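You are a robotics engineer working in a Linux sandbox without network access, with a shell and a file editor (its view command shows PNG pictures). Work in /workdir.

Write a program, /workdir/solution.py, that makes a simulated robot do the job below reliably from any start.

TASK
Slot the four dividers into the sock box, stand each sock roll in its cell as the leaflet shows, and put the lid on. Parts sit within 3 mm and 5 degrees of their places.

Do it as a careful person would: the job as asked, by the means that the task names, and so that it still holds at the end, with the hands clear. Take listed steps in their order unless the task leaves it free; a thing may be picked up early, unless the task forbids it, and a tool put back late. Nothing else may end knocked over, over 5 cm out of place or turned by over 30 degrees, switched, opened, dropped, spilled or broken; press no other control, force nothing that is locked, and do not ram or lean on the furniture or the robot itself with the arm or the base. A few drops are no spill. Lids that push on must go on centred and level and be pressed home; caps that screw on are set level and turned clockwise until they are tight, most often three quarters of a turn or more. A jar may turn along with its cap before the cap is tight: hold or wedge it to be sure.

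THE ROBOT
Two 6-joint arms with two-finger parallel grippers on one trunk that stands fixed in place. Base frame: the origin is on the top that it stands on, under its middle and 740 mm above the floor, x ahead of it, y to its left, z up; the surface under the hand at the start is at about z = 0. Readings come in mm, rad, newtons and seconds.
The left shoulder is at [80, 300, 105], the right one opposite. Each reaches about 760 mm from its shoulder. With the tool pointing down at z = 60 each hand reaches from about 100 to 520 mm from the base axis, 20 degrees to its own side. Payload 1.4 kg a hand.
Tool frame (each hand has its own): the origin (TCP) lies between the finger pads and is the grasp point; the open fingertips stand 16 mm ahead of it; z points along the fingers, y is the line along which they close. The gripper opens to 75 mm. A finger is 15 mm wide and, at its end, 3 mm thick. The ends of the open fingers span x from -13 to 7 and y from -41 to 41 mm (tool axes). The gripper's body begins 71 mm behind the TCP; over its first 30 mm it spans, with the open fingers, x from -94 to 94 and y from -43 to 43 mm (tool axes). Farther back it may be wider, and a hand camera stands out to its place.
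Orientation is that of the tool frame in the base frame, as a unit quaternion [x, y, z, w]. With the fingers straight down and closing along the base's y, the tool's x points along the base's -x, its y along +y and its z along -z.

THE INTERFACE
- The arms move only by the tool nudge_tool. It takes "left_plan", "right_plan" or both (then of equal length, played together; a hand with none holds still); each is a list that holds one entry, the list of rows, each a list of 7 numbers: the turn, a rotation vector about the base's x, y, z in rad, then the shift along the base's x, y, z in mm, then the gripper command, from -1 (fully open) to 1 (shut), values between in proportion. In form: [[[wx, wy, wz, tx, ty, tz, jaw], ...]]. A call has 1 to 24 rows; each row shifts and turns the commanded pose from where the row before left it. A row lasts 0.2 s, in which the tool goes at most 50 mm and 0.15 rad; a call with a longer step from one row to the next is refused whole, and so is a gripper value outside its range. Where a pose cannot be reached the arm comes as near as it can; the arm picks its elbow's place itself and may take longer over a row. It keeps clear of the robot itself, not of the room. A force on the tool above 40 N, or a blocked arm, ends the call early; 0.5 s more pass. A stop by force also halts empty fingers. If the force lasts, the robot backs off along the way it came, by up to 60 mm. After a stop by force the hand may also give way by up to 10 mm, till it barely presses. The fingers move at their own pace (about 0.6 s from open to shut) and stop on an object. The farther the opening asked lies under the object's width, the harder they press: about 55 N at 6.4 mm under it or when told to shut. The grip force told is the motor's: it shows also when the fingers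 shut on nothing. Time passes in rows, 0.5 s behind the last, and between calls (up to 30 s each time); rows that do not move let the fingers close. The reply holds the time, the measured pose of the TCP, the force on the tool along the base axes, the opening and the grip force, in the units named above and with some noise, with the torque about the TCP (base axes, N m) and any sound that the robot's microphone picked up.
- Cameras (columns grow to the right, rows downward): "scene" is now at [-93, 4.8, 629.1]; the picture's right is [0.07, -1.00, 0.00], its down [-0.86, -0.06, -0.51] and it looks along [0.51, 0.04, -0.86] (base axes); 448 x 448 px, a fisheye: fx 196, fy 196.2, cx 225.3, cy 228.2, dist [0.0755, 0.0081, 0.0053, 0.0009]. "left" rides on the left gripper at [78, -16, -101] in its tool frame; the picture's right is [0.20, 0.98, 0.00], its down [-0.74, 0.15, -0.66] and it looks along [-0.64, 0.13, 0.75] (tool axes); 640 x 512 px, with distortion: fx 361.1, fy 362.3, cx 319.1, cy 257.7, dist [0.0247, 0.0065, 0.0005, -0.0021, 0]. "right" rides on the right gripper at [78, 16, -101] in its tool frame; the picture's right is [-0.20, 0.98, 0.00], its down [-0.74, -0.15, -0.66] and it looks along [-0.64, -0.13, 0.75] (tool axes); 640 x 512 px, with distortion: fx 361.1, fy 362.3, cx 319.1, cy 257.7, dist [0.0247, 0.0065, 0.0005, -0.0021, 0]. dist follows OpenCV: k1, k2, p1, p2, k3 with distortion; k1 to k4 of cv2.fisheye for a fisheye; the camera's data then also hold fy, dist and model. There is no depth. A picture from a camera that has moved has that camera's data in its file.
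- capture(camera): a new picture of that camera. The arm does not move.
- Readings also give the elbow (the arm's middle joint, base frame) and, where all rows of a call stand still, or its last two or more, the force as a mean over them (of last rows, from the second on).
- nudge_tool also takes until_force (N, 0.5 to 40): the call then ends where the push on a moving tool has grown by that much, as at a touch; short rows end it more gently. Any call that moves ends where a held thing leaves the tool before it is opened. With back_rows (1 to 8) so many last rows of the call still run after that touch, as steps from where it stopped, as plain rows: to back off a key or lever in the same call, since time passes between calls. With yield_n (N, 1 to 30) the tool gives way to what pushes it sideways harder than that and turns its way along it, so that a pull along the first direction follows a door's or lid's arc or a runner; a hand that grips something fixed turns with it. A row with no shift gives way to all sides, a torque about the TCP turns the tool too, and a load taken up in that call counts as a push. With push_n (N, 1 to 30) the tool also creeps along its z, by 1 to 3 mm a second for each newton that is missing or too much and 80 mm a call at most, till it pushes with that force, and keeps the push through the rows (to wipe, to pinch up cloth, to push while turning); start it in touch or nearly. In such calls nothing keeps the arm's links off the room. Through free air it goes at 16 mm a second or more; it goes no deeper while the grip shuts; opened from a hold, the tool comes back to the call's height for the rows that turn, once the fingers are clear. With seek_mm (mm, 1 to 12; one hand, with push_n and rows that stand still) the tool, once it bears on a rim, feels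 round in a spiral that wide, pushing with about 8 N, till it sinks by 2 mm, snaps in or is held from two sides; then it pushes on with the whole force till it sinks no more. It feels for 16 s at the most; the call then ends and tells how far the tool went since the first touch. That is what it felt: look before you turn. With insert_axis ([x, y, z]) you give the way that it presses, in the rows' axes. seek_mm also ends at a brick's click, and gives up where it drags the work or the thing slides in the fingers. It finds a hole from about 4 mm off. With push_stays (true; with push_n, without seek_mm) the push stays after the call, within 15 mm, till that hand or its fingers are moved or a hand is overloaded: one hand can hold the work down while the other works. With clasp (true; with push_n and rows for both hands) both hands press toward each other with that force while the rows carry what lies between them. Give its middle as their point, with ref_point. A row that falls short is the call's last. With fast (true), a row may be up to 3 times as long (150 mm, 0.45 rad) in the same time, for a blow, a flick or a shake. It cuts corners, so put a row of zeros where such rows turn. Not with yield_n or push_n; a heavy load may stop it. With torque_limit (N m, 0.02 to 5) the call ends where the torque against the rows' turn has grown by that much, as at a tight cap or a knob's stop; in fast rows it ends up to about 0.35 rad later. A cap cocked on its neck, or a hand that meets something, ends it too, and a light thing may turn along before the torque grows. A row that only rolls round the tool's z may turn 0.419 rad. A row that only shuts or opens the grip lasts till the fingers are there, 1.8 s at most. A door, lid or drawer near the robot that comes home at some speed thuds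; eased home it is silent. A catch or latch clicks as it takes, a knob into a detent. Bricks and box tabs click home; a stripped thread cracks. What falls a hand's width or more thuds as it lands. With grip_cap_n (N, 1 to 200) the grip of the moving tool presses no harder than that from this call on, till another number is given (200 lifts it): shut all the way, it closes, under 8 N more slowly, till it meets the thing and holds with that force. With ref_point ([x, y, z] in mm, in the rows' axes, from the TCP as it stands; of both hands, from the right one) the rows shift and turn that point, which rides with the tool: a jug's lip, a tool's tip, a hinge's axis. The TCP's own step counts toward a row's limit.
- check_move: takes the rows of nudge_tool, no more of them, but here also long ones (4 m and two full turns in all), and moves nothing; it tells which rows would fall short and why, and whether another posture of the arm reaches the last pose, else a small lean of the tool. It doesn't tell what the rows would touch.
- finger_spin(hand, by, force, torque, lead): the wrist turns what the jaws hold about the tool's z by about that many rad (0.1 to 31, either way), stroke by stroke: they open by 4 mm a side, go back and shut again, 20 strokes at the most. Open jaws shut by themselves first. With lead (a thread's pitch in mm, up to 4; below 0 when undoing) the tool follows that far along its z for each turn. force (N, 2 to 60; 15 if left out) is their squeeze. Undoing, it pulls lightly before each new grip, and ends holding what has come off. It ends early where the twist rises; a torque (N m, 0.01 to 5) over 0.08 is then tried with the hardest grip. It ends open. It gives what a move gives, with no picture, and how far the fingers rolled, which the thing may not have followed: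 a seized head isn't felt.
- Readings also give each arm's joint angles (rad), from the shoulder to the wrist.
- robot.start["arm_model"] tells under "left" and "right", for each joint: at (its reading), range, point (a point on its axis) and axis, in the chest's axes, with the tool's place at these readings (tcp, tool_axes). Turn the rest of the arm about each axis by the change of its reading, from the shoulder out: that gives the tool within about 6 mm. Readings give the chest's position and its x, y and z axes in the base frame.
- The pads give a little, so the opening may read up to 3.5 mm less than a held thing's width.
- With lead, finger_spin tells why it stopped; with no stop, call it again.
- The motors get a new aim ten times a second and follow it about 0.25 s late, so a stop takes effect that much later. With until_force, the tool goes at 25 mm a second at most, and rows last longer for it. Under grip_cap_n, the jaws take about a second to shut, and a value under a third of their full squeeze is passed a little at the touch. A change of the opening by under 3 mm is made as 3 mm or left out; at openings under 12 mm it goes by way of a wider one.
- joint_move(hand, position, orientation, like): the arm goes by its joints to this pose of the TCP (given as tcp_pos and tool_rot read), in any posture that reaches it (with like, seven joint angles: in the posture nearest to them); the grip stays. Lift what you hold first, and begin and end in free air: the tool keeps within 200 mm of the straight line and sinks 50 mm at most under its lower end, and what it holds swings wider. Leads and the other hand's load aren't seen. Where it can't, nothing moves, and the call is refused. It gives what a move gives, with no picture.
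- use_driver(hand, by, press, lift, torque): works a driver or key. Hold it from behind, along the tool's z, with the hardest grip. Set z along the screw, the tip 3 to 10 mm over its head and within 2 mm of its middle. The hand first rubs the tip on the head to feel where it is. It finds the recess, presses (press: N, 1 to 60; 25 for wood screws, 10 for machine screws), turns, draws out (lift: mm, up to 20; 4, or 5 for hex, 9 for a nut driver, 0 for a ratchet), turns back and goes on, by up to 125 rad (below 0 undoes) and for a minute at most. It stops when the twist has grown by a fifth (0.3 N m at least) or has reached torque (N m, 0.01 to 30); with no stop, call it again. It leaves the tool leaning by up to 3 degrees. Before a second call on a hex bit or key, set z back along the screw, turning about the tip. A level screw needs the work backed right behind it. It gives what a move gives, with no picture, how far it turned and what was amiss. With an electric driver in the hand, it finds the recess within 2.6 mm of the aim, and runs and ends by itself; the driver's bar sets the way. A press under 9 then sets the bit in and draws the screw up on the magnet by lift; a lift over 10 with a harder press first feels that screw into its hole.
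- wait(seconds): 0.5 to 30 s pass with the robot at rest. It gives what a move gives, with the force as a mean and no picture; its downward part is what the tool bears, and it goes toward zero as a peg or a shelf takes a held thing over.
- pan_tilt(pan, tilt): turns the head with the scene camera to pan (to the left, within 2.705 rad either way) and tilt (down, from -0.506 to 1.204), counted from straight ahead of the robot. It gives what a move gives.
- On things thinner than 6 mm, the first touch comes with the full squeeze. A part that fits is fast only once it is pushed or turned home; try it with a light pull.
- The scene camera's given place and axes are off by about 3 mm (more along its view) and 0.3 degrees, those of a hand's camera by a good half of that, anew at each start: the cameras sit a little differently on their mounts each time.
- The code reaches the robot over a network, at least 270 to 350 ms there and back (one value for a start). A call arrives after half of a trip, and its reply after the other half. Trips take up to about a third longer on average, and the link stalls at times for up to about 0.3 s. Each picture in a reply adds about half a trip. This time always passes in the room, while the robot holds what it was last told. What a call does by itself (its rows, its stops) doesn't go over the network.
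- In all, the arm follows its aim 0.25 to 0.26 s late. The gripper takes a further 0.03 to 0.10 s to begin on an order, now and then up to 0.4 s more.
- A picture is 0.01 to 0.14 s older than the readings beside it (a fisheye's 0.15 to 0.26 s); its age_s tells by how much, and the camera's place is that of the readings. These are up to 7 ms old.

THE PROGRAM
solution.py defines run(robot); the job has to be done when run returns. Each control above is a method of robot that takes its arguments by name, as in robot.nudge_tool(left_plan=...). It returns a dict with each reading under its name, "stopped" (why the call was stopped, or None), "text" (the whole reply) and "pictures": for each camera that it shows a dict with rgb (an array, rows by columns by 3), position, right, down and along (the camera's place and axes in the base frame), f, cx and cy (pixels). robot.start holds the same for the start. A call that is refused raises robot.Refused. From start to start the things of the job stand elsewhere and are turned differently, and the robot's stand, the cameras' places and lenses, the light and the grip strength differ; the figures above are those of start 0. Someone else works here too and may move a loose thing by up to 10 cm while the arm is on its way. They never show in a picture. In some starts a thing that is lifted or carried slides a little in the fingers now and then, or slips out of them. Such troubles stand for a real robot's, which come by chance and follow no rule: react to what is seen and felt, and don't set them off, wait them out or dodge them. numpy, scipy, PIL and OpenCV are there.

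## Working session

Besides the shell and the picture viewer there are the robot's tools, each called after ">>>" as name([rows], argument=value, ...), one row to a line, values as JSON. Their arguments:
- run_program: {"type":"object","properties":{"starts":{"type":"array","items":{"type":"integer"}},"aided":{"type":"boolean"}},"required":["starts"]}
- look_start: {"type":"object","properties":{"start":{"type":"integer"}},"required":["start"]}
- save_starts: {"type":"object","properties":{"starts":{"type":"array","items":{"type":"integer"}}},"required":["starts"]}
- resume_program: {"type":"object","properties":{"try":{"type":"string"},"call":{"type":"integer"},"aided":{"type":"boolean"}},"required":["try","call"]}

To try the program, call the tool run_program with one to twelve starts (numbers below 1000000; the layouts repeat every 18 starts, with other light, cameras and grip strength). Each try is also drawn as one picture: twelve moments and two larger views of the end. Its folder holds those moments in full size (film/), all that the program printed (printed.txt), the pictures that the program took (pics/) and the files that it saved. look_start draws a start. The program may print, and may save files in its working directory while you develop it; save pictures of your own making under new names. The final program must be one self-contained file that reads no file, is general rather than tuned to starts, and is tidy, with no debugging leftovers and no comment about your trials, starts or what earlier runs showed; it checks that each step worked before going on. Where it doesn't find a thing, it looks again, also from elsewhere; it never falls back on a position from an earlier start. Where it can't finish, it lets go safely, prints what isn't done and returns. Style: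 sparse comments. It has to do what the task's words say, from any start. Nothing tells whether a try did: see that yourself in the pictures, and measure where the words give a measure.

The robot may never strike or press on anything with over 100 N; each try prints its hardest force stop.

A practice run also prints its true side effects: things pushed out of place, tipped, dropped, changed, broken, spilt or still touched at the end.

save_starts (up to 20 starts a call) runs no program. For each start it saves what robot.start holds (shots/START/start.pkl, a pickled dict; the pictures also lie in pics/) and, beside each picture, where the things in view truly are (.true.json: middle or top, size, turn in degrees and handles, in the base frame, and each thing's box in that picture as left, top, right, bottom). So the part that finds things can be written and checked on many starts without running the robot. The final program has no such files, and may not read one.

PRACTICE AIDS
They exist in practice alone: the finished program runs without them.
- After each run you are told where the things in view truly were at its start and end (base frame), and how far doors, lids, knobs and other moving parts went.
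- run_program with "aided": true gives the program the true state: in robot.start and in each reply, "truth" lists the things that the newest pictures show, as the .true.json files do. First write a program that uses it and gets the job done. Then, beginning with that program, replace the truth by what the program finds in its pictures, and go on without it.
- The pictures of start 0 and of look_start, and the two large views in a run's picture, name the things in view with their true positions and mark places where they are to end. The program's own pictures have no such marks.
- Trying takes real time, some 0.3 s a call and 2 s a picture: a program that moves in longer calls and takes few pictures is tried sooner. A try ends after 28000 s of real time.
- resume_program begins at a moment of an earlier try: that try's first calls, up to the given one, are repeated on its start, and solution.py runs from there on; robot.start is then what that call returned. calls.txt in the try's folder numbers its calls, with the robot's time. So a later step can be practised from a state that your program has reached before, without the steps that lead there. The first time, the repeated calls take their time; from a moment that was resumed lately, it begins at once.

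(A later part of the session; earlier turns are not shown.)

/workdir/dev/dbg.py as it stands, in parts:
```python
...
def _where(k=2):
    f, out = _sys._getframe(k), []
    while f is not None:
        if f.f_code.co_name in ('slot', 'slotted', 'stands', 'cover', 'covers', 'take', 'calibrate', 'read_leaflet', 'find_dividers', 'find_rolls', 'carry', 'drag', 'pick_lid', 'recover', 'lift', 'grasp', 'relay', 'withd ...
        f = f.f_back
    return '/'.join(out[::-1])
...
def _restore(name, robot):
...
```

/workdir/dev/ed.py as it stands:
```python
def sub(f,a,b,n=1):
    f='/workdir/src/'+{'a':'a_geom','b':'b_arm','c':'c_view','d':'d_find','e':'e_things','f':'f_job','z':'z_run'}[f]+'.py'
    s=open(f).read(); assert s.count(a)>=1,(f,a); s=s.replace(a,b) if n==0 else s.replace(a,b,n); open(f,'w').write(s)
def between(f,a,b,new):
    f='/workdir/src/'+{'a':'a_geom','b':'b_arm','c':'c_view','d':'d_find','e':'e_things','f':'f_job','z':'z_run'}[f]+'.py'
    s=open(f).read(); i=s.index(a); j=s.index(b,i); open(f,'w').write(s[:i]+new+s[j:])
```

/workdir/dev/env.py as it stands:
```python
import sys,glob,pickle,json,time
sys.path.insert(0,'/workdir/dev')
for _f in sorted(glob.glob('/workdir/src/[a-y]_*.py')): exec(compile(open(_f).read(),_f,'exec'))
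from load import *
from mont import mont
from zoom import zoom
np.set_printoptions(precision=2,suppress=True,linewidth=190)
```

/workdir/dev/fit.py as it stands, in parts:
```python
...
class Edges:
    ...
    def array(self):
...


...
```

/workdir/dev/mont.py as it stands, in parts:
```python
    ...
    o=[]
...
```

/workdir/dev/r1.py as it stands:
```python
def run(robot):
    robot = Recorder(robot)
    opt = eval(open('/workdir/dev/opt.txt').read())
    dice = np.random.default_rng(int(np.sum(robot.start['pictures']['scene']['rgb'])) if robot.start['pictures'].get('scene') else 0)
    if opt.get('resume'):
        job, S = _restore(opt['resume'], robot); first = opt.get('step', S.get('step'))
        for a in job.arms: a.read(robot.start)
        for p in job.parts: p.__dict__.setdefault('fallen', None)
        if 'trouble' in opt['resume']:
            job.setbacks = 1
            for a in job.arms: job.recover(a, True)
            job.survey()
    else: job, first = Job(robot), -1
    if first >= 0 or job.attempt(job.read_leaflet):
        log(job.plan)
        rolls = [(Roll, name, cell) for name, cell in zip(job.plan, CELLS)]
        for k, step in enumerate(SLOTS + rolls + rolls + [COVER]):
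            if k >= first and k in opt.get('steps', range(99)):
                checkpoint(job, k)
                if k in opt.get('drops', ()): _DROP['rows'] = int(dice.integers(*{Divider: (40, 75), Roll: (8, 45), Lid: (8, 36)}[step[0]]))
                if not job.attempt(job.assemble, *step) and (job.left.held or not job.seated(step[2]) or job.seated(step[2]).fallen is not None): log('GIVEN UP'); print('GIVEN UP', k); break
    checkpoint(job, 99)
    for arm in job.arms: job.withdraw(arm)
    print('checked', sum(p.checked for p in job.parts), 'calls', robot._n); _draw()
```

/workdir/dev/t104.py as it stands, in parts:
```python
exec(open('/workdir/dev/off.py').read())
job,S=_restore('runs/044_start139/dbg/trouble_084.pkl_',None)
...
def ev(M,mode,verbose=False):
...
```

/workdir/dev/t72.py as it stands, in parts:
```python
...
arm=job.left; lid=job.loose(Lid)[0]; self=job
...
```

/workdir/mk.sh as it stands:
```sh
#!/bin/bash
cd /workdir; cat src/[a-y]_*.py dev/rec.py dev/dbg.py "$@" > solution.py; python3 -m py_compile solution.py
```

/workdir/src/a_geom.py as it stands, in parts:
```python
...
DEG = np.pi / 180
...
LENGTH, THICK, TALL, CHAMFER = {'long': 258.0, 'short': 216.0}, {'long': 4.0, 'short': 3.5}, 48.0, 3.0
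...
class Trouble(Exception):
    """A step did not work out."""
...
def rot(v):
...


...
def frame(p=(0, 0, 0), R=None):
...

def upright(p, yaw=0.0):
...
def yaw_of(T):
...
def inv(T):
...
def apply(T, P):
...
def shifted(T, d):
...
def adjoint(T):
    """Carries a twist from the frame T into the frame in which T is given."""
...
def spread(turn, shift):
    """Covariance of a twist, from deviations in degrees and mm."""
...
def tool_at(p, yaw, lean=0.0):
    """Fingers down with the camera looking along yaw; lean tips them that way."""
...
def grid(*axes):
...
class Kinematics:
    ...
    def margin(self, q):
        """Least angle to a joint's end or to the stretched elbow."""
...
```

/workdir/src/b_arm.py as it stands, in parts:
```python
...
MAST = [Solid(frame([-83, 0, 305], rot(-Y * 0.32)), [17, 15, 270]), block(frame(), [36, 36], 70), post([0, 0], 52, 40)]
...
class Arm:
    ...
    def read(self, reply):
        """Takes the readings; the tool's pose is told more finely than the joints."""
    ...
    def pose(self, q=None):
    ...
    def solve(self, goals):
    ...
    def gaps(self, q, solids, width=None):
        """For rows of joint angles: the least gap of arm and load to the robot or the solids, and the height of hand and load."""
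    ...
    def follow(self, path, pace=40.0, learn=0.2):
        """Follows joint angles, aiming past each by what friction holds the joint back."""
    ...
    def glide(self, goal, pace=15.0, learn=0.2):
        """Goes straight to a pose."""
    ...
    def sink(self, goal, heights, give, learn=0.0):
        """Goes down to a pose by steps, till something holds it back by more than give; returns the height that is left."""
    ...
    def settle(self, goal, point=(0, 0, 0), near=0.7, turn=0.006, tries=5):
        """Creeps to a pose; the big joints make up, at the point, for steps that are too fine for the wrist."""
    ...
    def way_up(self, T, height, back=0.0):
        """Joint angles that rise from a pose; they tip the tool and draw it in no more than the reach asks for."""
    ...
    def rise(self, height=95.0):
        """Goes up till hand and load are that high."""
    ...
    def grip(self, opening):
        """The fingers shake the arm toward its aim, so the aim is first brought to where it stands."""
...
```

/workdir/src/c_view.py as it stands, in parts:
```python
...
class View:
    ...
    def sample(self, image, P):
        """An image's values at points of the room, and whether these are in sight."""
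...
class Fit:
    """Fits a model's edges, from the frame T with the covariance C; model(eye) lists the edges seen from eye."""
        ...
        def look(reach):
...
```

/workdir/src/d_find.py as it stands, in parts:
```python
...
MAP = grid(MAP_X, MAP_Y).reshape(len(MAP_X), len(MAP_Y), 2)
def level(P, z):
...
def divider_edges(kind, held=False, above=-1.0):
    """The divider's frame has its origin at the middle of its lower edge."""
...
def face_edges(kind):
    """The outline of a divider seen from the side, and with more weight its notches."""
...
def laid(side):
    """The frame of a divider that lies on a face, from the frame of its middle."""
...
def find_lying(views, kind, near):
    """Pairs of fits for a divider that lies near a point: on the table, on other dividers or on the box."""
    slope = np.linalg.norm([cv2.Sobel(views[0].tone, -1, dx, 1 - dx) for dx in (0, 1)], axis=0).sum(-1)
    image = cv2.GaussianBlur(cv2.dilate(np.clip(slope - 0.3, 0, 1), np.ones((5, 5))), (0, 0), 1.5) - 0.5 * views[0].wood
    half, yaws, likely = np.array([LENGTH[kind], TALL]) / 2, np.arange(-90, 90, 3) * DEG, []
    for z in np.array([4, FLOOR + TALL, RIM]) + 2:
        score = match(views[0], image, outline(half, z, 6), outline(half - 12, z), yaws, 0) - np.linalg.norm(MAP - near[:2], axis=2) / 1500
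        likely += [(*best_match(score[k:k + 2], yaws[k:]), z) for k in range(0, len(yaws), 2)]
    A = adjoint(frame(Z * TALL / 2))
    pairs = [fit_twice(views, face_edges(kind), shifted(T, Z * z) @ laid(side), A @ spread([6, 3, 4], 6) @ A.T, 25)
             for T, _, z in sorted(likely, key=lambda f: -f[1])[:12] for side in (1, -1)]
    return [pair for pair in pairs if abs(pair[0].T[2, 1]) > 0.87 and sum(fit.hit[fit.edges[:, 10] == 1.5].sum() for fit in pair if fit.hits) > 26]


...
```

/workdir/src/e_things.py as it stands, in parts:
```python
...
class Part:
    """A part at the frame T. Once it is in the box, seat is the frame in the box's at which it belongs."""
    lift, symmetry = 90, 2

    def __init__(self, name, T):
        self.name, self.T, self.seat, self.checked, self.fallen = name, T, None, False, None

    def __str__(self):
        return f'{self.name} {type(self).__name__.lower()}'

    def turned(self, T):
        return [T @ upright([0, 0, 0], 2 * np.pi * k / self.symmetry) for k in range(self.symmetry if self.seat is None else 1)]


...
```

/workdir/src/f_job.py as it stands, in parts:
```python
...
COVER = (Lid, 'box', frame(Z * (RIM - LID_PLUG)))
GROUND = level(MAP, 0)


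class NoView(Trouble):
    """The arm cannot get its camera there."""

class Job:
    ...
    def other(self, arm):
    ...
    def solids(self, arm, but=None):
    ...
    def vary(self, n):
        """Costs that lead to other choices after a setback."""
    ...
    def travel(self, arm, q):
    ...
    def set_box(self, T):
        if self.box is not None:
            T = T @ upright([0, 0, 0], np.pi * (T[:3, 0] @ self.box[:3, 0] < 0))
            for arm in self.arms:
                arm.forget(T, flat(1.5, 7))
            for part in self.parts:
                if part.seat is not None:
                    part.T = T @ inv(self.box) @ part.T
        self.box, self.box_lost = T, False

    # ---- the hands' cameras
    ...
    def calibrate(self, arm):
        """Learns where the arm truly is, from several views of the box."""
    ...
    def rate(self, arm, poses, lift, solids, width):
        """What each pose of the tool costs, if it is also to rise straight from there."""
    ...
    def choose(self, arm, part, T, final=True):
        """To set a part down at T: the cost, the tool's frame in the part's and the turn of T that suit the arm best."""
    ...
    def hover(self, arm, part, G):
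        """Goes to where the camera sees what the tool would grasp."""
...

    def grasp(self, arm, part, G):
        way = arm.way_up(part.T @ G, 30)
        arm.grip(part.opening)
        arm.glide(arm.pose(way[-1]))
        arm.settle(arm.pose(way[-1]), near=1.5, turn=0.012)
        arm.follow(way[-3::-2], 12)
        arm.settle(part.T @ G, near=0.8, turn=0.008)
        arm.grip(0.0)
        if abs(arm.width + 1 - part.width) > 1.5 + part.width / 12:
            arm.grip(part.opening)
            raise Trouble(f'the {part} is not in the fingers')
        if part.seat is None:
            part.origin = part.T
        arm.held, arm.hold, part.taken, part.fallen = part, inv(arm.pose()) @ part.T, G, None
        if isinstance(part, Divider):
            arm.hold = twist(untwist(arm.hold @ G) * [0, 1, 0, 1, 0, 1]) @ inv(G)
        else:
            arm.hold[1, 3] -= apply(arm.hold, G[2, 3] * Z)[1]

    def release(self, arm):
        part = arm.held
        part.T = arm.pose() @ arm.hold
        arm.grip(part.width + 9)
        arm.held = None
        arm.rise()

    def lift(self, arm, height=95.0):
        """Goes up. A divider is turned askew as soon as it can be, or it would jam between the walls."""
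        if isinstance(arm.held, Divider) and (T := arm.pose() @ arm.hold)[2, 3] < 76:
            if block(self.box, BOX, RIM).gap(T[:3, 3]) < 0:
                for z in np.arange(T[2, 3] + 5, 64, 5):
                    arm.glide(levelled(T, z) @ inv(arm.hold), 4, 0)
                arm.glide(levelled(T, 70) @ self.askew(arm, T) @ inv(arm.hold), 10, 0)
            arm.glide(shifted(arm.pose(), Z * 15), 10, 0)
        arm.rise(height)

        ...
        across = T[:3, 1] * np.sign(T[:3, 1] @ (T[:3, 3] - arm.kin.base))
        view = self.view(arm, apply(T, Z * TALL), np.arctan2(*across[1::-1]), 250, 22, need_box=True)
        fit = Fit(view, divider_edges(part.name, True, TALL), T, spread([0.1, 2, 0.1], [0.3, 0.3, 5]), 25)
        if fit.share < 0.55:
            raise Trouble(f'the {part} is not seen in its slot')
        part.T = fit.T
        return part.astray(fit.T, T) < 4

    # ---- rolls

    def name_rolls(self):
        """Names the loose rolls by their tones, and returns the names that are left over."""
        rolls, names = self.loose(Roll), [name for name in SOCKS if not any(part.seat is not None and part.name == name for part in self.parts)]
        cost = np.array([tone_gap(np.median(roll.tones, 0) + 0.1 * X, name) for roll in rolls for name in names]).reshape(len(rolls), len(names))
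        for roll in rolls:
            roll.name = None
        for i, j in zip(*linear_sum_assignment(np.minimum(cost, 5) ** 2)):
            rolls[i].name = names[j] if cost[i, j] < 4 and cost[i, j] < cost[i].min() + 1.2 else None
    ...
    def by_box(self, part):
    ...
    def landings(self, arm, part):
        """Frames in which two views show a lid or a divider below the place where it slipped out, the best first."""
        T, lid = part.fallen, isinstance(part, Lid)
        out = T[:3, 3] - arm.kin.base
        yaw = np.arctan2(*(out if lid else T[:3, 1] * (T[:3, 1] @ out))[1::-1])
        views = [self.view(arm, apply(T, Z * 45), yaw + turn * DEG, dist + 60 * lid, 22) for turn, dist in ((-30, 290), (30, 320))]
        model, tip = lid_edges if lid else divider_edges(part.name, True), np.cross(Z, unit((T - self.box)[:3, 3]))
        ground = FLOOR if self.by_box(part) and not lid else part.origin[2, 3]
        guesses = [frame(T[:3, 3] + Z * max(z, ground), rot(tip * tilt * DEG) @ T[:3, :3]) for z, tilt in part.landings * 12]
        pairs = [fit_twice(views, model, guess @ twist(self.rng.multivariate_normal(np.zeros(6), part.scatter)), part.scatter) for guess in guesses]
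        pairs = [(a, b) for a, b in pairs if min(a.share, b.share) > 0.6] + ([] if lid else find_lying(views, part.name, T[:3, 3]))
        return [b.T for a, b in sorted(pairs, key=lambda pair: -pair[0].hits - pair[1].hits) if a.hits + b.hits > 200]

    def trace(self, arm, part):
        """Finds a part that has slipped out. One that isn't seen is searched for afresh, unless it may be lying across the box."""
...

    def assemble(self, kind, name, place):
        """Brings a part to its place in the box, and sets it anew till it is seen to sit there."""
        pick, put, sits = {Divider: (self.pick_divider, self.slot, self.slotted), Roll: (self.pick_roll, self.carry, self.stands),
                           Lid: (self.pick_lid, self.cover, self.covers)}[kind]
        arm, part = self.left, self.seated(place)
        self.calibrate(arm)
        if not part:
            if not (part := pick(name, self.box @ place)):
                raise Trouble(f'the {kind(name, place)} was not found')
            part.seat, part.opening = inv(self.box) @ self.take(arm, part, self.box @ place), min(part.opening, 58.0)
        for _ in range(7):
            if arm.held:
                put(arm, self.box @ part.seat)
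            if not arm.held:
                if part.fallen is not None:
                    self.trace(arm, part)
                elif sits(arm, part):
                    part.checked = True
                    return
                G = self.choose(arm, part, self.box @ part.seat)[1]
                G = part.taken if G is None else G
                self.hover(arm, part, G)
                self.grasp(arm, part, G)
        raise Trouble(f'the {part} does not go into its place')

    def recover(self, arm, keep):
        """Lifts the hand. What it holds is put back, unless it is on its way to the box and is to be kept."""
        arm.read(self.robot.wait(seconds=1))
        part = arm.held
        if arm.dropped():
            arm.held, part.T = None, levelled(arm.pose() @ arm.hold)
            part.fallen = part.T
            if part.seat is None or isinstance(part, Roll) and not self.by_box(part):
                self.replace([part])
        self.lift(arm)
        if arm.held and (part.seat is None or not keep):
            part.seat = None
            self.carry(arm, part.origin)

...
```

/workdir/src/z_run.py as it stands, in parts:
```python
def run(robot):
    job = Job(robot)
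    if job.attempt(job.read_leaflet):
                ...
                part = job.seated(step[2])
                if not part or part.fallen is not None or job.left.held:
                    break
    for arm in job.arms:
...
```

View /tmp/m.png

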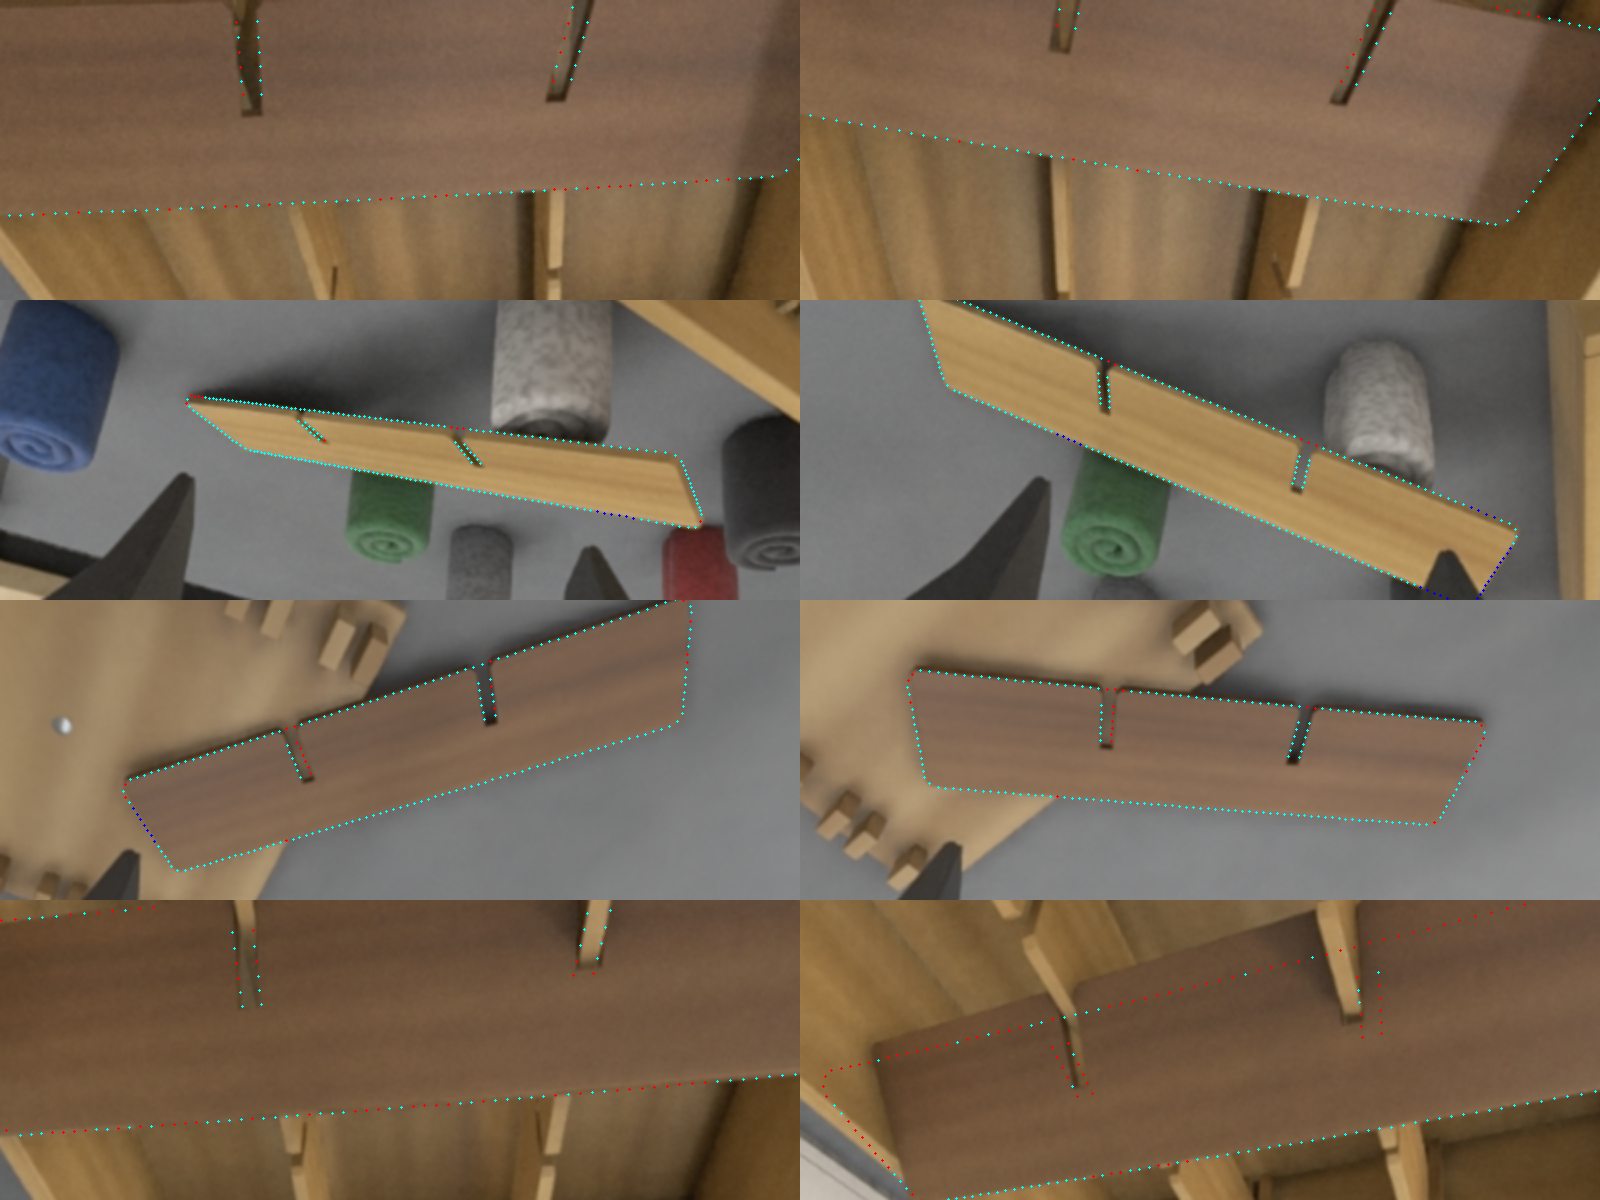

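```bash
cd /workdir; cat > /tmp/e1.py <<'EOF'
import sys; sys.path.insert(0,'/workdir/dev')
from ed import *
sub('d','''    return [pair for pair in pairs if abs(pair[0].T[2, 1]) > 0.87 and sum(fit.hit[fit.edges[:, 10] == 1.5].sum() for fit in pair if fit.hits) > 26]''',
'''    return [(a, b) for a, b in pairs if min(a.share, b.share) > 0.55 and abs(b.T[2, 1]) > 0.87
            and sum(fit.hit[fit.edges[:, 10] == 1.5].sum() for fit in (a, b)) > 28]''')
sub('f','dist + 60 * lid, 22)','dist + 60 * lid + 30 * ((self.setbacks - 1) % 3), 22)')
sub('e',"    lift, symmetry = 90, 2\n","    lift, symmetry, lying = 90, 2, False\n")
sub('f','''GROUND = level(MAP, 0)
''','''GROUND = level(MAP, 0)
# Where the hands meet to stand a divider up: the frame of its middle while it is flat, and its own when it is upright.
MEET_FLAT = upright([360, 160, 160], -110 * DEG) @ frame(R=rot(X * 15 * DEG))
MEET_UPRIGHT = upright([385, 70, 178], -98 * DEG) @ frame(R=rot(-Y * 20 * DEG) @ rot(X * 25 * DEG))
''')
between('f','''    def grasp(self, arm, part, G):''','''        if part.seat is None:
            part.origin''','''    def approach(self, arm, T, opening):
        way = arm.way_up(T, 30)
        arm.grip(opening)
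        arm.glide(arm.pose(way[-1]))
        arm.settle(arm.pose(way[-1]), near=1.5, turn=0.012)
        arm.follow(way[-3::-2], 12)
        arm.settle(T, near=0.8, turn=0.008)

    def grasp(self, arm, part, G):
        self.approach(arm, part.T @ G, part.opening)
        self.close(arm, part, G, part.width)
        part.taken = G

    def close(self, arm, part, G, width):
        opening = arm.opening
        arm.grip(0.0)
        if abs(arm.width + 1 - width) > 1.5 + width / 12:
            arm.grip(opening)
            raise Trouble(f'the {part} is not in the fingers')
''')
sub('f','arm.held, arm.hold, part.taken, part.fallen = part, inv(arm.pose()) @ part.T, G, None','arm.held, arm.hold, part.fallen = part, inv(arm.pose()) @ part.T, None')
sub('f','arm.grip(part.width + 9)\n        arm.held = None','arm.grip(arm.width + 10)\n        arm.held = None')
sub('f',"if isinstance(arm.held, Divider) and (T := arm.pose() @ arm.hold)[2, 3] < 76:","if isinstance(arm.held, Divider) and not arm.held.lying and (T := arm.pose() @ arm.hold)[2, 3] < 76:")
sub('f','''    # ---- rolls
''','''    def take_lying(self, arm, part):
        """Grasps a divider by its long edges, where the fingertips come down on the least wood."""
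        middle, places = part.T @ inv(laid(np.sign(part.T[2, 1]))), grid(np.arange(15 - part.half, part.half - 10, 8), [0, np.pi])
        poses = np.array([middle @ tool_at([x, 0, 14], yaw) for x, yaw in places])
        view, tips = self.view(arm, middle[:3, 3], dist=240), np.array([apply(T, grid([-10, 2, 14], [-34, -30, 30, 34], [16])) for T in poses])
        cost = self.rate(arm, poses @ frame(-Z * 9), 15, self.solids(arm, part), 66.0) + 100 * view.sample(view.wood, tips)[0].mean(1)
        k = np.argmin(cost + np.abs(places[:, 0]) / 10 + self.vary(len(cost)))
        if cost[k] == np.inf:
            raise Trouble(f'no grasp on the {part}')
        part.T, arm.opening = part.T @ upright([0, 0, 0], np.pi * (places[k, 0] > 0)), 66.0
        self.travel(arm, arm.way_up(poses[k], 80)[-1])
        self.approach(arm, shifted(poses[k], Z * 9), 66.0)
        arm.sink(poses[k], [6, 4, 2, 0, -2, -4, -6], 1.5)
        self.close(arm, part, inv(part.T) @ poses[k], TALL)
        arm.glide(shifted(arm.pose(), Z * 20), 8, 0)
        arm.rise()

    def hand_over(self, giver, T, G):
        """Holds a divider out at T, where the other hand grasps it at G."""
        taker, part = self.other(giver), giver.held
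        self.travel(giver, giver.solve([T @ inv(giver.hold)])[0])
        part.T, taker.opening = giver.pose() @ giver.hold, 50.0
        taker.travel(taker.solve([part.T @ G @ frame(-Z * 60)])[0], self.solids(taker))
        if (fit := Fit(self.look(taker), divider_edges(part.name, True), part.T, spread(2, 6), 45)).share > 0.6:
            part.T = fit.T
        taker.glide(part.T @ G)
        taker.settle(part.T @ G, near=0.8, turn=0.008)
        self.close(taker, part, G, part.width)
        giver.grip(giver.width + 22)
        giver.held = None
        giver.glide(giver.pose() @ frame(-Z * 40))

    def stand_up(self, part):
        """The left hand picks up a lying divider; the right one takes it by an end, turns it upright and gives it back."""
        if not (self.left.held or self.right.held):
            self.calibrate(self.right)
            self.take_lying(self.left, part)
        if self.left.held:
            self.hand_over(self.left, MEET_FLAT @ laid(-np.sign(self.left.hold[2, 1])), frame([part.half - 12, 0, TALL / 2], rot(-Y * np.pi / 2) @ rot(Z * np.pi)))
        flip = upright([0, 0, 0], np.pi * (part.taken[0, 3] > 0))
        part.seat, part.taken = part.seat @ flip, flip @ part.taken
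        self.hand_over(self.right, MEET_UPRIGHT, part.taken)
        part.lying = False

    # ---- rolls
''')
sub('f','''                part.T = T
                return
        if roll or not self.by_box(part):''','''                part.T, part.lying = T, T[2, 2] < 0.5
                return
        if roll or self.setbacks > 1 and not self.by_box(part):''')
between('f','''        for _ in range(7):
            if arm.held:''','''        raise Trouble(f'the {part} does not go into''','''        if part.fallen is not None:
            self.trace(arm, part)
            if not part.lying:
                self.retake(arm, part)
        if part.lying:
            self.stand_up(part)
        for _ in range(7):
            if arm.held:
                put(arm, self.box @ part.seat)
            if not arm.held:
                if sits(arm, part):
                    part.checked = True
                    return
                self.retake(arm, part)
''')
sub('f','''    def assemble(self''','''    def retake(self, arm, part):
        G = self.choose(arm, part, self.box @ part.seat)[1]
        G = part.taken if G is None else G
        self.hover(arm, part, G)
        self.grasp(arm, part, G)

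    def assemble(self''')
sub('f',"if arm.held and (part.seat is None or not keep):","if arm.held and not part.lying and (part.seat is None or not keep):")
sub('z',"part.fallen is not None or job.left.held","part.fallen is not None or job.left.held or job.right.held")
EOF
python3 /tmp/e1.py; sed -i "s/'trace', 'landings')/'trace', 'landings', 'take_lying', 'hand_over', 'retake')/" dev/dbg.py
sed -i 's/(job.left.held or not/(job.left.held or job.right.held or not/' dev/r1.py
cat > dev/t105.py <<'EOF'
__name__='x'
exec(open('/workdir/dev/t104.py').read())
print(ev(MEET_FLAT,'flat',True)); print(ev(MEET_UPRIGHT,'up',True))
EOF
python3 dev/t105.py
echo "dict(resume='/workdir/runs/044_start139/dbg/trouble_084.pkl_', step=1, steps=[1])" > dev/opt.txt; ./mk.sh dev/r1.py; cat dev/rec.py
```

```text
129 L [0.32 0.29 0.32 0.32 0.3  0.32 0.2  0.17 0.2  0.2  0.18 0.2 ] 
   gap [ 60. 135.] 
 [-0.09  0.08  1.45  1.36  1.46  1.15]
129 R [0.23 0.17 0.42 0.37] 
   gap [60. 84.] 
 [ 0.83 -0.02  2.89 -1.3   1.18 -1.83]
108 L [0.32 0.3  0.32 0.32 0.3  0.32 0.2  0.18 0.2  0.2  0.19 0.2 ] 
   gap [ 60. 135.] 
 [-0.02  0.04  1.49  1.35  1.48  1.21]
108 R [0.23 0.23 0.44 0.4 ] 
   gap [60. 84.] 
 [ 0.93  0.21  2.61 -1.25  1.28 -1.83]
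{'L': np.float64(0.17420069219419965), 'Lg': np.float64(60.0), 'Lh': np.float64(135.38724298257756), 'R': np.float64(0.1670484833855932), 'Rg': np.float64(60.0), 'Rh': np.float64(83.83148613938246)}
129 L [0.6  0.39 0.68 0.44 0.64 0.39 0.58 0.38 0.69 0.46 0.72 0.47] 
   gap [ 60. 113.] 
 [ 0.44 -0.15  1.6   1.16  1.4  -1.14]
129 R [0.65 0.52] 
   gap [ 60. 178.] 
 [ 0.3  -0.23  1.89  0.61  0.56 -1.06]
108 L [0.58 0.38 0.69 0.46 0.72 0.46 0.56 0.36 0.7  0.48 0.77 0.53] 
   gap [ 60. 121.] 
 [ 0.52 -0.12  1.54  1.18  1.44 -1.08]
108 R [0.7  0.57] 
   gap [ 60. 171.] 
 [ 0.37 -0.21  1.92  0.5   0.61 -0.99]
{'L': np.float64(0.3605393342992007), 'Lg': np.float64(60.0), 'Lh': np.float64(113.35543649898561), 'R': np.float64(0.5225137109404544), 'Rg': np.float64(60.0), 'Rh': np.float64(171.03398699723056)}
import pickle as _pickle, os as _os, time as _time


class Recorder:
    def __init__(self, robot):
        self._robot, self._n = robot, 0
        self.start = robot.start
        self._f = open('rec.pkl', 'wb')
        self._put('start', {}, robot.start)

    def _put(self, name, kw, r):
        r = dict(r)
        r['pictures'] = {c: {k: v for k, v in p.items() if k != 'rgb'} for c, p in (r.get('pictures') or {}).items()}
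        _pickle.dump((self._n, name, kw, r), self._f)
        self._f.flush()

    def note(self, what, **kw):
        _pickle.dump((self._n, 'note', dict(what=what, **kw), {}), self._f)
        self._f.flush()

    def __getattr__(self, name):
        f = getattr(self._robot, name)
        if not callable(f) or isinstance(f, type):
            return f

        def call(**kw):
            self._n += 1
            r = f(**kw)
            self._put(name, kw, r)
            return r
        return call


import resource as _res
try: _res.setrlimit(_res.RLIMIT_CPU, (900, 900))
except Exception: pass
```

>>> resume_program(try="044_start139", call=84, aided=true)

```text
start 139: the program ran to its end; ended at 472 s after 114 calls; force stops 0; side effects: none; picture: runs/045_start139/film.png
truly, at the start (base frame, mm): long divider middle [138.0, 542.0, 24.0], turned -95.0 degrees; short divider middle [194.0, 590.0, 32.0], turned -90.0 degrees; long divider middle [334.0, 623.0, 24.0], turned -84.0 degrees; short divider middle [228.0, 590.0, 32.0], turned -90.0 degrees; black sock roll middle [237.0, -58.0, 32.0], turned -150.0 degrees; grey sock roll middle [111.0, -71.0, 32.0], turned 86.0 degrees; white sock roll middle [446.0, 74.0, 32.0], turned -89.0 degrees; blue sock roll middle [360.0, -131.0, 32.0], turned 72.0 degrees; green sock roll middle [581.0, -108.0, 32.0], turned -8.0 degrees; teal sock roll middle [212.0, 85.0, 32.0], turned 91.0 degrees; red sock roll middle [492.0, 152.0, 32.0], turned 2.0 degrees; yellow sock roll middle [328.0, 50.0, 32.0], turned 86.0 degrees; pink sock roll middle [490.0, -241.0, 32.0], turned 104.0 degrees; sock box lid middle [578.0, 638.0, 18.0], turned -139.0 degrees; sock box middle [325.0, 280.0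, 40.0], turned -90.0 degrees; leaflet middle [648.0, 196.0, 133.0], turned -91.0 degrees
truly, at the end (base frame, mm): long divider middle [362.0, 280.0, 30.0], turned 90.0 degrees; short divider middle [194.0, 590.0, 32.0], turned -90.0 degrees; long divider middle [333.0, 609.0, 6.0], turned -90.0 degrees; short divider middle [228.0, 590.0, 32.0], turned -90.0 degrees; black sock roll middle [237.0, -58.0, 32.0], turned -150.0 degrees; grey sock roll middle [111.0, -71.0, 32.0], turned 86.0 degrees; white sock roll middle [446.0, 74.0, 32.0], turned -89.0 degrees; blue sock roll middle [360.0, -131.0, 32.0], turned 72.0 degrees; green sock roll middle [581.0, -108.0, 32.0], turned -8.0 degrees; teal sock roll middle [212.0, 85.0, 32.0], turned 91.0 degrees; red sock roll middle [492.0, 152.0, 32.0], turned 2.0 degrees; yellow sock roll middle [328.0, 50.0, 32.0], turned 86.0 degrees; pink sock roll middle [490.0, -241.0, 32.0], turned 104.0 degrees; sock box lid middle [578.0, 638.0, 18.0], turned -139.0 degrees
Setback: no grasp on the long divider
Setback: no grasp on the long divider
Setback: no grasp on the long divider
Setback: the long divider is not in the fingers
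Setback: the long divider is not in the fingers
Setback: no grasp on the long divider
GIVEN UP 1
checked 1 calls 114
```

```bash
cd /workdir; cut -c1-230 runs/045_start139/log.txt | grep -v "glide\|box --" | head -70; ls runs/045_start139/dbg
```

```text
['black', 'grey', 'white', 'blue', 'green', 'teal', 'red', 'yellow', 'pink']
CHECKPOINT call 6 step 1 cpu 1
  8 left  trace:1624/landings:1610       box ok hits 118 share 0.97 strain  0.7 moved [ 0.2  0.3 -1.1] tcp [174.3 605.1 178.1] w 74.7 rolls 5
 10 left  trace:1624/landings:1610       box ok hits 109 share 0.99 strain  0.2 moved [-0.   0.  -0.1] tcp [171.3 569.5 208. ] w 74.7 rolls 5
TRACE 10 long divider from [318.1 608.3   0. ] 68 to [344.3 610.6   4.8] yaw 90.4 tilt 76.3 true [([362.0, 280.0, 30.0], 90.0, 0), ([333.0, 609.0, 6.0], -90.0, 80)] cpu 7.1
 14 right calibrate:1195                 box ok hits 216 share 0.74 strain 12.6 moved [18.8 -7.2 -4.4] tcp [243.7 101.  191.9] w 75.0 rolls 5
 16 right calibrate:1195                 box ok hits 325 share 0.92 strain 17.9 moved [-7.8  0.6  5.3] tcp [322.2  75.  183.2] w 75.0 rolls 5
 18 right calibrate:1195                 box ok hits 291 share 0.86 strain 10.9 moved [-2.6  4.4 -2.7] tcp [155.1 165.9 162.3] w 75.0 rolls 5
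TROUBLE 22 Trouble('no grasp on the long divider') attempt:1688/assemble:1654/stand_up:1475/take_lying:1447
 29 left  trace:1624/landings:1610       box ok hits  88 share 0.98 strain  0.1 moved [ 0.1 -0.   0. ] tcp [253.2 620.1 138.4] w 74.7 rolls 5
 31 left  trace:1624/landings:1610       box ok hits  69 share 0.99 strain  0.4 moved [ 0.2 -0.4 -0.3] tcp [201.2 578.1 165.3] w 74.7 rolls 5
TRACE 31 long divider from [367.6 610.8  -0.9] 90 to [343.7 610.5   5.1] yaw -89.8 tilt 76.2 true [([362.0, 280.0, 30.0], 90.0, 0), ([333.0, 609.0, 6.0], -90.0, 80)] cpu 7.0
TROUBLE 33 Trouble('no grasp on the long divider') attempt:1688/assemble:1654/stand_up:1475/take_lying:1447
 40 left  trace:1624/landings:1610       box ok hits 104 share 0.99 strain  0.0 moved [-0.   0.1 -0.1] tcp [235.4 622.3 152.7] w 74.7 rolls 5
 42 left  trace:1624/landings:1610       box ok hits 120 share 0.99 strain  0.5 moved [ 0.3 -0.5 -0.2] tcp [150.4 566.4 198.2] w 74.7 rolls 5
TRACE 42 long divider from [367.  610.6  -0.6] -90 to [344.7 610.6   5. ] yaw -89.5 tilt 76.3 true [([362.0, 280.0, 30.0], 90.0, 0), ([333.0, 609.0, 6.0], -90.0, 80)] cpu 7.0
TROUBLE 44 Trouble('no grasp on the long divider') attempt:1688/assemble:1654/stand_up:1475/take_lying:1447
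 51 left  trace:1624/landings:1610       box ok hits 121 share 0.97 strain  0.1 moved [-0.   0.1 -0.1] tcp [137.  563.8 182.7] w 74.7 rolls 5
 53 left  trace:1624/landings:1610       box ok hits 116 share 0.97 strain  0.5 moved [0.  0.2 0.1] tcp [144.8 566.4 178. ] w 74.7 rolls 5
TRACE 53 long divider from [368.  610.9  -0.6] -89 to [328.3 610.6   7.9] yaw -89.7 tilt 93.0 true [([362.0, 280.0, 30.0], 90.0, 0), ([333.0, 609.0, 6.0], -90.0, 80)] cpu 7.5
     settle take_lying:1450 calls 0 from [-0.1  0.1 -0.1  0.8  0.4 -0. ] to [-0.1  0.1 -0.1  0.8  0.4 -0. ] F [-2.7 -3.4  1. ]
     settle take_lying:1450 calls 5 from [ 0.3 -0.3  0.2 -0.7  0.4  2.3] to [ 0.3 -0.4  0.1 -1.6 -0.9  0.9] F [4.3 4.2 4.1]
     sink take_lying:1451 left 8.6 F [ 1.5 -0.8 12.1]
TROUBLE 70 Trouble('the long divider is not in the fingers') attempt:1688/assemble:1654/stand_up:1475/take_lying:1452/close:1287
 78 left  trace:1624/landings:1610       box ok hits  56 share 0.98 strain  0.2 moved [ 0.1  0.4 -0. ] tcp [270.  614.9 149.4] w 75.0 rolls 5
 80 left  trace:1624/landings:1610       box ok hits  64 share 0.96 strain  1.2 moved [ 0.4 -0.9 -0.2] tcp [211.3 552.8 204.5] w 75.0 rolls 5
TRACE 80 long divider from [352.3 610.7   9.2] 90 to [338.3 610.8   5.8] yaw -89.7 tilt 81.6 true [([362.0, 280.0, 30.0], 90.0, 0), ([333.0, 609.0, 6.0], -90.0, 80)] cpu 7.3
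     settle take_lying:1450 calls 1 from [-0.2  0.2  0.4  1.2  1.4 -2.1] to [-0.1  0.1  0.4  0.5  0.5 -0.7] F [ 5.9  4.5 -0.2]
     settle take_lying:1450 calls 5 from [-0.   0.  -0.1 -0.3 -1.6  4.3] to [ 0.3 -0.  -0.2 -1.1 -1.3  3.6] F [ 4.6  4.4 20.6]
     sink take_lying:1451 left 11.3 F [ 2.9  3.  23. ]
TROUBLE 98 Trouble('the long divider is not in the fingers') attempt:1688/assemble:1654/stand_up:1475/take_lying:1452/close:1287
106 left  trace:1624/landings:1610       box ok hits  78 share 0.94 strain  0.2 moved [-0.2 -0.2 -0.1] tcp [223.5 603.6 143.4] w 75.0 rolls 5
108 left  trace:1624/landings:1610       box ok hits  53 share 0.90 strain  0.3 moved [0.3 0.1 0.4] tcp [199.4 582.2 147.7] w 75.0 rolls 5
TRACE 108 long divider from [362.1 610.9   2.3] 90 to [345.7 610.8   5.3] yaw -90.1 tilt 76.2 true [([362.0, 280.0, 30.0], 90.0, 0), ([333.0, 609.0, 6.0], -90.0, 80)] cpu 7.1
TROUBLE 110 Trouble('no grasp on the long divider') attempt:1688/assemble:1654/stand_up:1475/take_lying:1447
GIVEN UP
CHECKPOINT call 110 step 99 cpu 50
008.jpg
008.pkl
010.jpg
010.pkl
014.jpg
014.pkl
016.jpg
016.pkl
018.jpg
018.pkl
022.jpg
022.pkl
029.jpg
029.pkl
031.jpg
031.pkl
033.jpg
033.pkl
040.jpg
040.pkl
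042.jpg
042.pkl
044.jpg
044.pkl
051.jpg
051.pkl
053.jpg
053.pkl
055.jpg
055.pkl
078.jpg
078.pkl
080.jpg
080.pkl
082.jpg
082.pkl
106.jpg
106.pkl
108.jpg
108.pkl
110.jpg
110.pkl
trouble_022.pkl_
trouble_033.pkl_
trouble_044.pkl_
trouble_070.pkl_
trouble_098.pkl_
trouble_110.pkl_
```

```bash
cd /workdir; python3 dev/mont.py /tmp/m.png 2 1 runs/045_start139/dbg/022.jpg runs/045_start139/dbg/082.jpg; grep -A8 "TRACE 80" runs/045_start139/log.txt | cut -c1-200
```

```text
TRACE 80 long divider from [352.3 610.7   9.2] 90 to [338.3 610.8   5.8] yaw -89.7 tilt 81.6 true [([362.0, 280.0, 30.0], 90.0, 0), ([333.0, 609.0, 6.0], -90.0, 80)] cpu 7.3
 82 left  take_lying:1443                box -- hits   0 share 0.00 strain  0.0 moved [-0.3  0.6  0.1] tcp [295.2 549.5 128.5] w 75.0 rolls 5
     glide 86 take_lying:1450 z 58.7 left [-0.2  0.2  0.4  1.2  1.4 -2.1] F [-4.7 -2.7  0.4]
     settle take_lying:1450 calls 1 from [-0.2  0.2  0.4  1.2  1.4 -2.1] to [-0.1  0.1  0.4  0.5  0.5 -0.7] F [ 5.9  4.5 -0.2]
     settle take_lying:1450 calls 5 from [-0.   0.  -0.1 -0.3 -1.6  4.3] to [ 0.3 -0.  -0.2 -1.1 -1.3  3.6] F [ 4.6  4.4 20.6]
     glide 94 take_lying:1451 z 25.7 left [ 0.4 -0.3 -0.1 -1.5 -3.6  4.8] F [ 2.9  3.  23. ]
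     sink take_lying:1451 left 11.3 F [ 2.9  3.  23. ]
TROUBLE 98 Trouble('the long divider is not in the fingers') attempt:1688/assemble:1654/stand_up:1475/take_lying:1452/close:1287
106 left  trace:1624/landings:1610       box ok hits  78 share 0.94 strain  0.2 moved [-0.2 -0.2 -0.1] tcp [223.5 603.6 143.4] w 75.0 rolls 5
```

View /tmp/m.png

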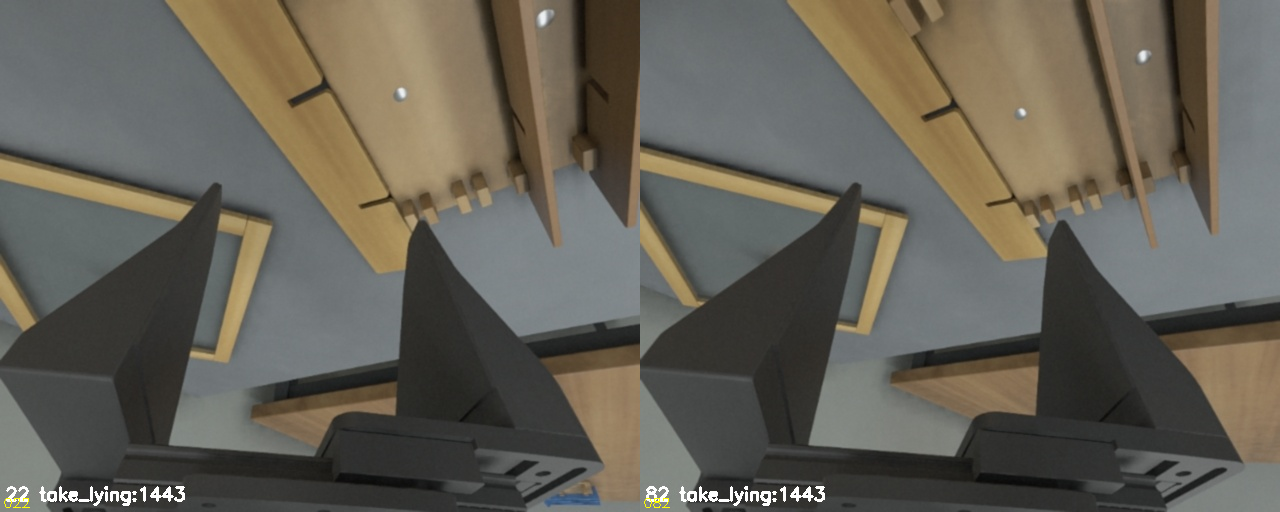

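```bash
cd /workdir; cat > /tmp/e1.py <<'EOF'
import sys; sys.path.insert(0,'/workdir/dev')
from ed import *
between('f','''        middle, places = part.T @ inv(laid''','''        arm.glide(shifted(arm.pose(), Z * 20), 8, 0)''','''        A, along = adjoint(frame(Z * TALL / 2)), part.T[:3, 0] * (part.T[:3, 0] @ (part.T[:3, 3] - arm.kin.base))
        view = self.view(arm, apply(part.T, Z * TALL / 2), np.arctan2(*along[1::-1]), 330, 30)
        if (fit := Fit(view, face_edges(part.name), part.T, A @ spread([6, 1, 1], [2, 2, 6]) @ A.T, 25)).share > 0.6:
            part.T = fit.T
        places = grid(np.arange(15 - part.half, part.half - 10, 8), [0, np.pi], [0, 15, -15])
        poses = [tool_at(apply(part.T, [x, 0, TALL / 2]), yaw_of(part.T) + yaw, lean * DEG) @ frame([2, 0, -14]) for x, yaw, lean in places]
        wood, free = view.sample(view.wood, np.array([apply(T, grid([-12, 2, 16], [-40, -32, 32, 40], [16])) for T in poses]))
        cost = self.rate(arm, [shifted(T, Z * 12) for T in poses], 15, self.solids(arm, part), 68.0) + self.vary(len(poses))
        cost += 200 * np.where(free, wood, 0.2).mean(1) + np.abs(places) @ [0.1, 0, 1]
        if cost.min() == np.inf:
            raise Trouble(f'no grasp on the {part}')
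        T, arm.opening = poses[cost.argmin()], 68.0
        part.T = part.T @ upright([0, 0, 0], np.pi * (places[cost.argmin(), 0] > 0))
        self.travel(arm, arm.way_up(T, 80)[-1])
        self.approach(arm, shifted(T, Z * 12), 68.0)
        T = shifted(T, Z * arm.sink(T, np.arange(9, -11, -2), 1.5))
        self.close(arm, part, inv(part.T) @ T, TALL)
''')
between('f','''        taker, part = self.other(giver), giver.held''','''        part.T, taker.opening''','''        taker, part = self.other(giver), giver.held
        options = np.array([T @ frame(R=rot(X * roll * DEG)) for roll in range(-20, 21, 4)])
        q = giver.solve(options @ inv(giver.hold))
        self.travel(giver, q[np.minimum(giver.kin.margin(q), taker.kin.margin(taker.solve(options @ G @ frame(-Z * 60)))).argmax()])
''')
sub('f','Holds a divider out at T, where','Holds a divider out near T, where')
sub('f','upright([360, 160, 160]','upright([360, 160, 165]')
EOF
python3 /tmp/e1.py; ./mk.sh dev/r1.py; cat > dev/t107.py <<'EOF'
exec(open('/workdir/dev/off.py').read())
job,S=_restore('runs/044_start139/dbg/trouble_084.pkl_',None)
L,R=job.arms; worst=[]
for half in (129,108):
  G=frame([half-12,0,TALL/2],rot(-Y*np.pi/2)@rot(Z*np.pi))
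  for side in (1,-1):
    for tilt in (-25,-12,0,12,25):
      row=[]
      for x in (15-half,0):
        for yaw in (0,np.pi):
          for lean in (0,15,-15):
            P=frame(R=rot(X*tilt*DEG))@laid(side); hold=inv(tool_at([x,0,0],yaw,lean*DEG)@frame([2,0,-14]))@P
            T=MEET_FLAT@laid(-np.sign(hold[2,1]))
            o=np.array([T@frame(R=rot(X*r*DEG)) for r in range(-20,21,4)]); q=L.solve(o@inv(hold)); q2=R.solve(o@G@frame(-Z*60))
            m=np.minimum(L.kin.margin(q),R.kin.margin(q2)); k=m.argmax(); row.append((m[k],R.gaps(q2[k:k+1],MAST)[0,1]))
      print(half,side,tilt,np.min(row,0).round(2),np.array(row)[:,0].round(2))
EOF
python3 dev/t107.py
```

```text
129 1 -25 [  0.14 106.21] [0.2  0.14 0.2  0.2  0.2  0.19 0.2  0.2  0.2  0.2  0.2  0.2 ]
129 1 -12 [ 0.14 97.32] [0.18 0.14 0.19 0.18 0.18 0.17 0.18 0.18 0.18 0.18 0.18 0.18]
129 1 0 [ 0.14 85.08] [0.16 0.14 0.16 0.16 0.16 0.15 0.16 0.16 0.16 0.16 0.16 0.16]
129 1 12 [ 0.03 81.67] [0.09 0.06 0.15 0.09 0.12 0.03 0.09 0.09 0.09 0.09 0.09 0.09]
129 1 25 [-0.06 72.21] [-0.02 -0.05  0.02 -0.05  0.02 -0.06 -0.02 -0.02 -0.05 -0.02 -0.05 -0.01]
129 -1 -25 [  0.16 118.66] [0.34 0.16 0.38 0.38 0.38 0.38 0.38 0.38 0.38 0.38 0.38 0.38]
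129 -1 -12 [ 0.15 94.82] [0.32 0.15 0.38 0.38 0.38 0.38 0.38 0.38 0.38 0.38 0.38 0.38]
129 -1 0 [  0.14 105.21] [0.31 0.14 0.38 0.38 0.38 0.38 0.38 0.38 0.38 0.38 0.38 0.38]
129 -1 12 [  0.13 115.07] [0.31 0.13 0.38 0.37 0.38 0.24 0.38 0.38 0.33 0.38 0.34 0.38]
129 -1 25 [ -0.03 118.66] [ 0.11 -0.    0.19  0.08  0.16 -0.03  0.11  0.12  0.06  0.11  0.06  0.12]
108 1 -25 [  0.21 106.21] [0.27 0.21 0.27 0.27 0.27 0.26 0.27 0.27 0.27 0.27 0.27 0.27]
108 1 -12 [ 0.21 92.92] [0.24 0.21 0.25 0.24 0.25 0.24 0.24 0.24 0.24 0.24 0.24 0.24]
108 1 0 [ 0.16 85.08] [0.23 0.16 0.23 0.23 0.23 0.16 0.23 0.23 0.2  0.23 0.2  0.23]
108 1 12 [ 0.06 81.67] [0.09 0.09 0.14 0.09 0.11 0.06 0.09 0.09 0.09 0.09 0.09 0.09]
108 1 25 [-0.05 72.21] [-0.02 -0.05  0.02 -0.04  0.01 -0.05 -0.02 -0.02 -0.05 -0.02 -0.05 -0.01]
108 -1 -25 [  0.24 118.66] [0.4  0.24 0.44 0.44 0.44 0.44 0.44 0.44 0.44 0.44 0.39 0.44]
108 -1 -12 [ 0.21 97.08] [0.39 0.21 0.44 0.44 0.44 0.44 0.44 0.44 0.44 0.44 0.38 0.44]
108 -1 0 [  0.21 105.21] [0.38 0.21 0.44 0.44 0.44 0.44 0.44 0.44 0.44 0.44 0.38 0.44]
108 -1 12 [  0.21 115.07] [0.38 0.21 0.44 0.38 0.43 0.27 0.4  0.41 0.33 0.4  0.34 0.4 ]
108 -1 25 [  0.   118.66] [0.12 0.02 0.17 0.09 0.14 0.   0.11 0.12 0.06 0.11 0.06 0.12]
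```

>>> resume_program(try="044_start139", call=84, aided=true)

```text
start 139: the program ran to its end; ended at 636 s after 193 calls; force stops 0; side effects: none; picture: runs/046_start139/film.png
truly, at the start (base frame, mm): long divider middle [138.0, 542.0, 24.0], turned -95.0 degrees; short divider middle [194.0, 590.0, 32.0], turned -90.0 degrees; long divider middle [334.0, 623.0, 24.0], turned -84.0 degrees; short divider middle [228.0, 590.0, 32.0], turned -90.0 degrees; black sock roll middle [237.0, -58.0, 32.0], turned -150.0 degrees; grey sock roll middle [111.0, -71.0, 32.0], turned 86.0 degrees; white sock roll middle [446.0, 74.0, 32.0], turned -89.0 degrees; blue sock roll middle [360.0, -131.0, 32.0], turned 72.0 degrees; green sock roll middle [581.0, -108.0, 32.0], turned -8.0 degrees; teal sock roll middle [212.0, 85.0, 32.0], turned 91.0 degrees; red sock roll middle [492.0, 152.0, 32.0], turned 2.0 degrees; yellow sock roll middle [328.0, 50.0, 32.0], turned 86.0 degrees; pink sock roll middle [490.0, -241.0, 32.0], turned 104.0 degrees; sock box lid middle [578.0, 638.0, 18.0], turned -139.0 degrees; sock box middle [325.0, 280.0, 40.0], turned -90.0 degrees; leaflet middle [648.0, 196.0, 133.0], turned -91.0 degrees
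truly, at the end (base frame, mm): long divider middle [362.0, 280.0, 30.0], turned 90.0 degrees; short divider middle [194.0, 590.0, 32.0], turned -90.0 degrees; long divider middle [288.0, 281.0, 30.0], turned 90.0 degrees; short divider middle [228.0, 590.0, 32.0], turned -90.0 degrees; black sock roll middle [237.0, -58.0, 32.0], turned -150.0 degrees; grey sock roll middle [111.0, -71.0, 32.0], turned 86.0 degrees; white sock roll middle [446.0, 74.0, 32.0], turned -89.0 degrees; blue sock roll middle [360.0, -131.0, 32.0], turned 72.0 degrees; green sock roll middle [581.0, -108.0, 32.0], turned -8.0 degrees; teal sock roll middle [212.0, 85.0, 32.0], turned 91.0 degrees; red sock roll middle [492.0, 152.0, 32.0], turned 2.0 degrees; yellow sock roll middle [328.0, 50.0, 32.0], turned 86.0 degrees; pink sock roll middle [490.0, -241.0, 32.0], turned 104.0 degrees; sock box lid middle [578.0, 638.0, 18.0], turned -139.0 degrees
Setback: the long divider is not in the fingers
Setback: the long divider is not in the fingers
Setback: the long divider is not in the fingers
checked 2 calls 193
```

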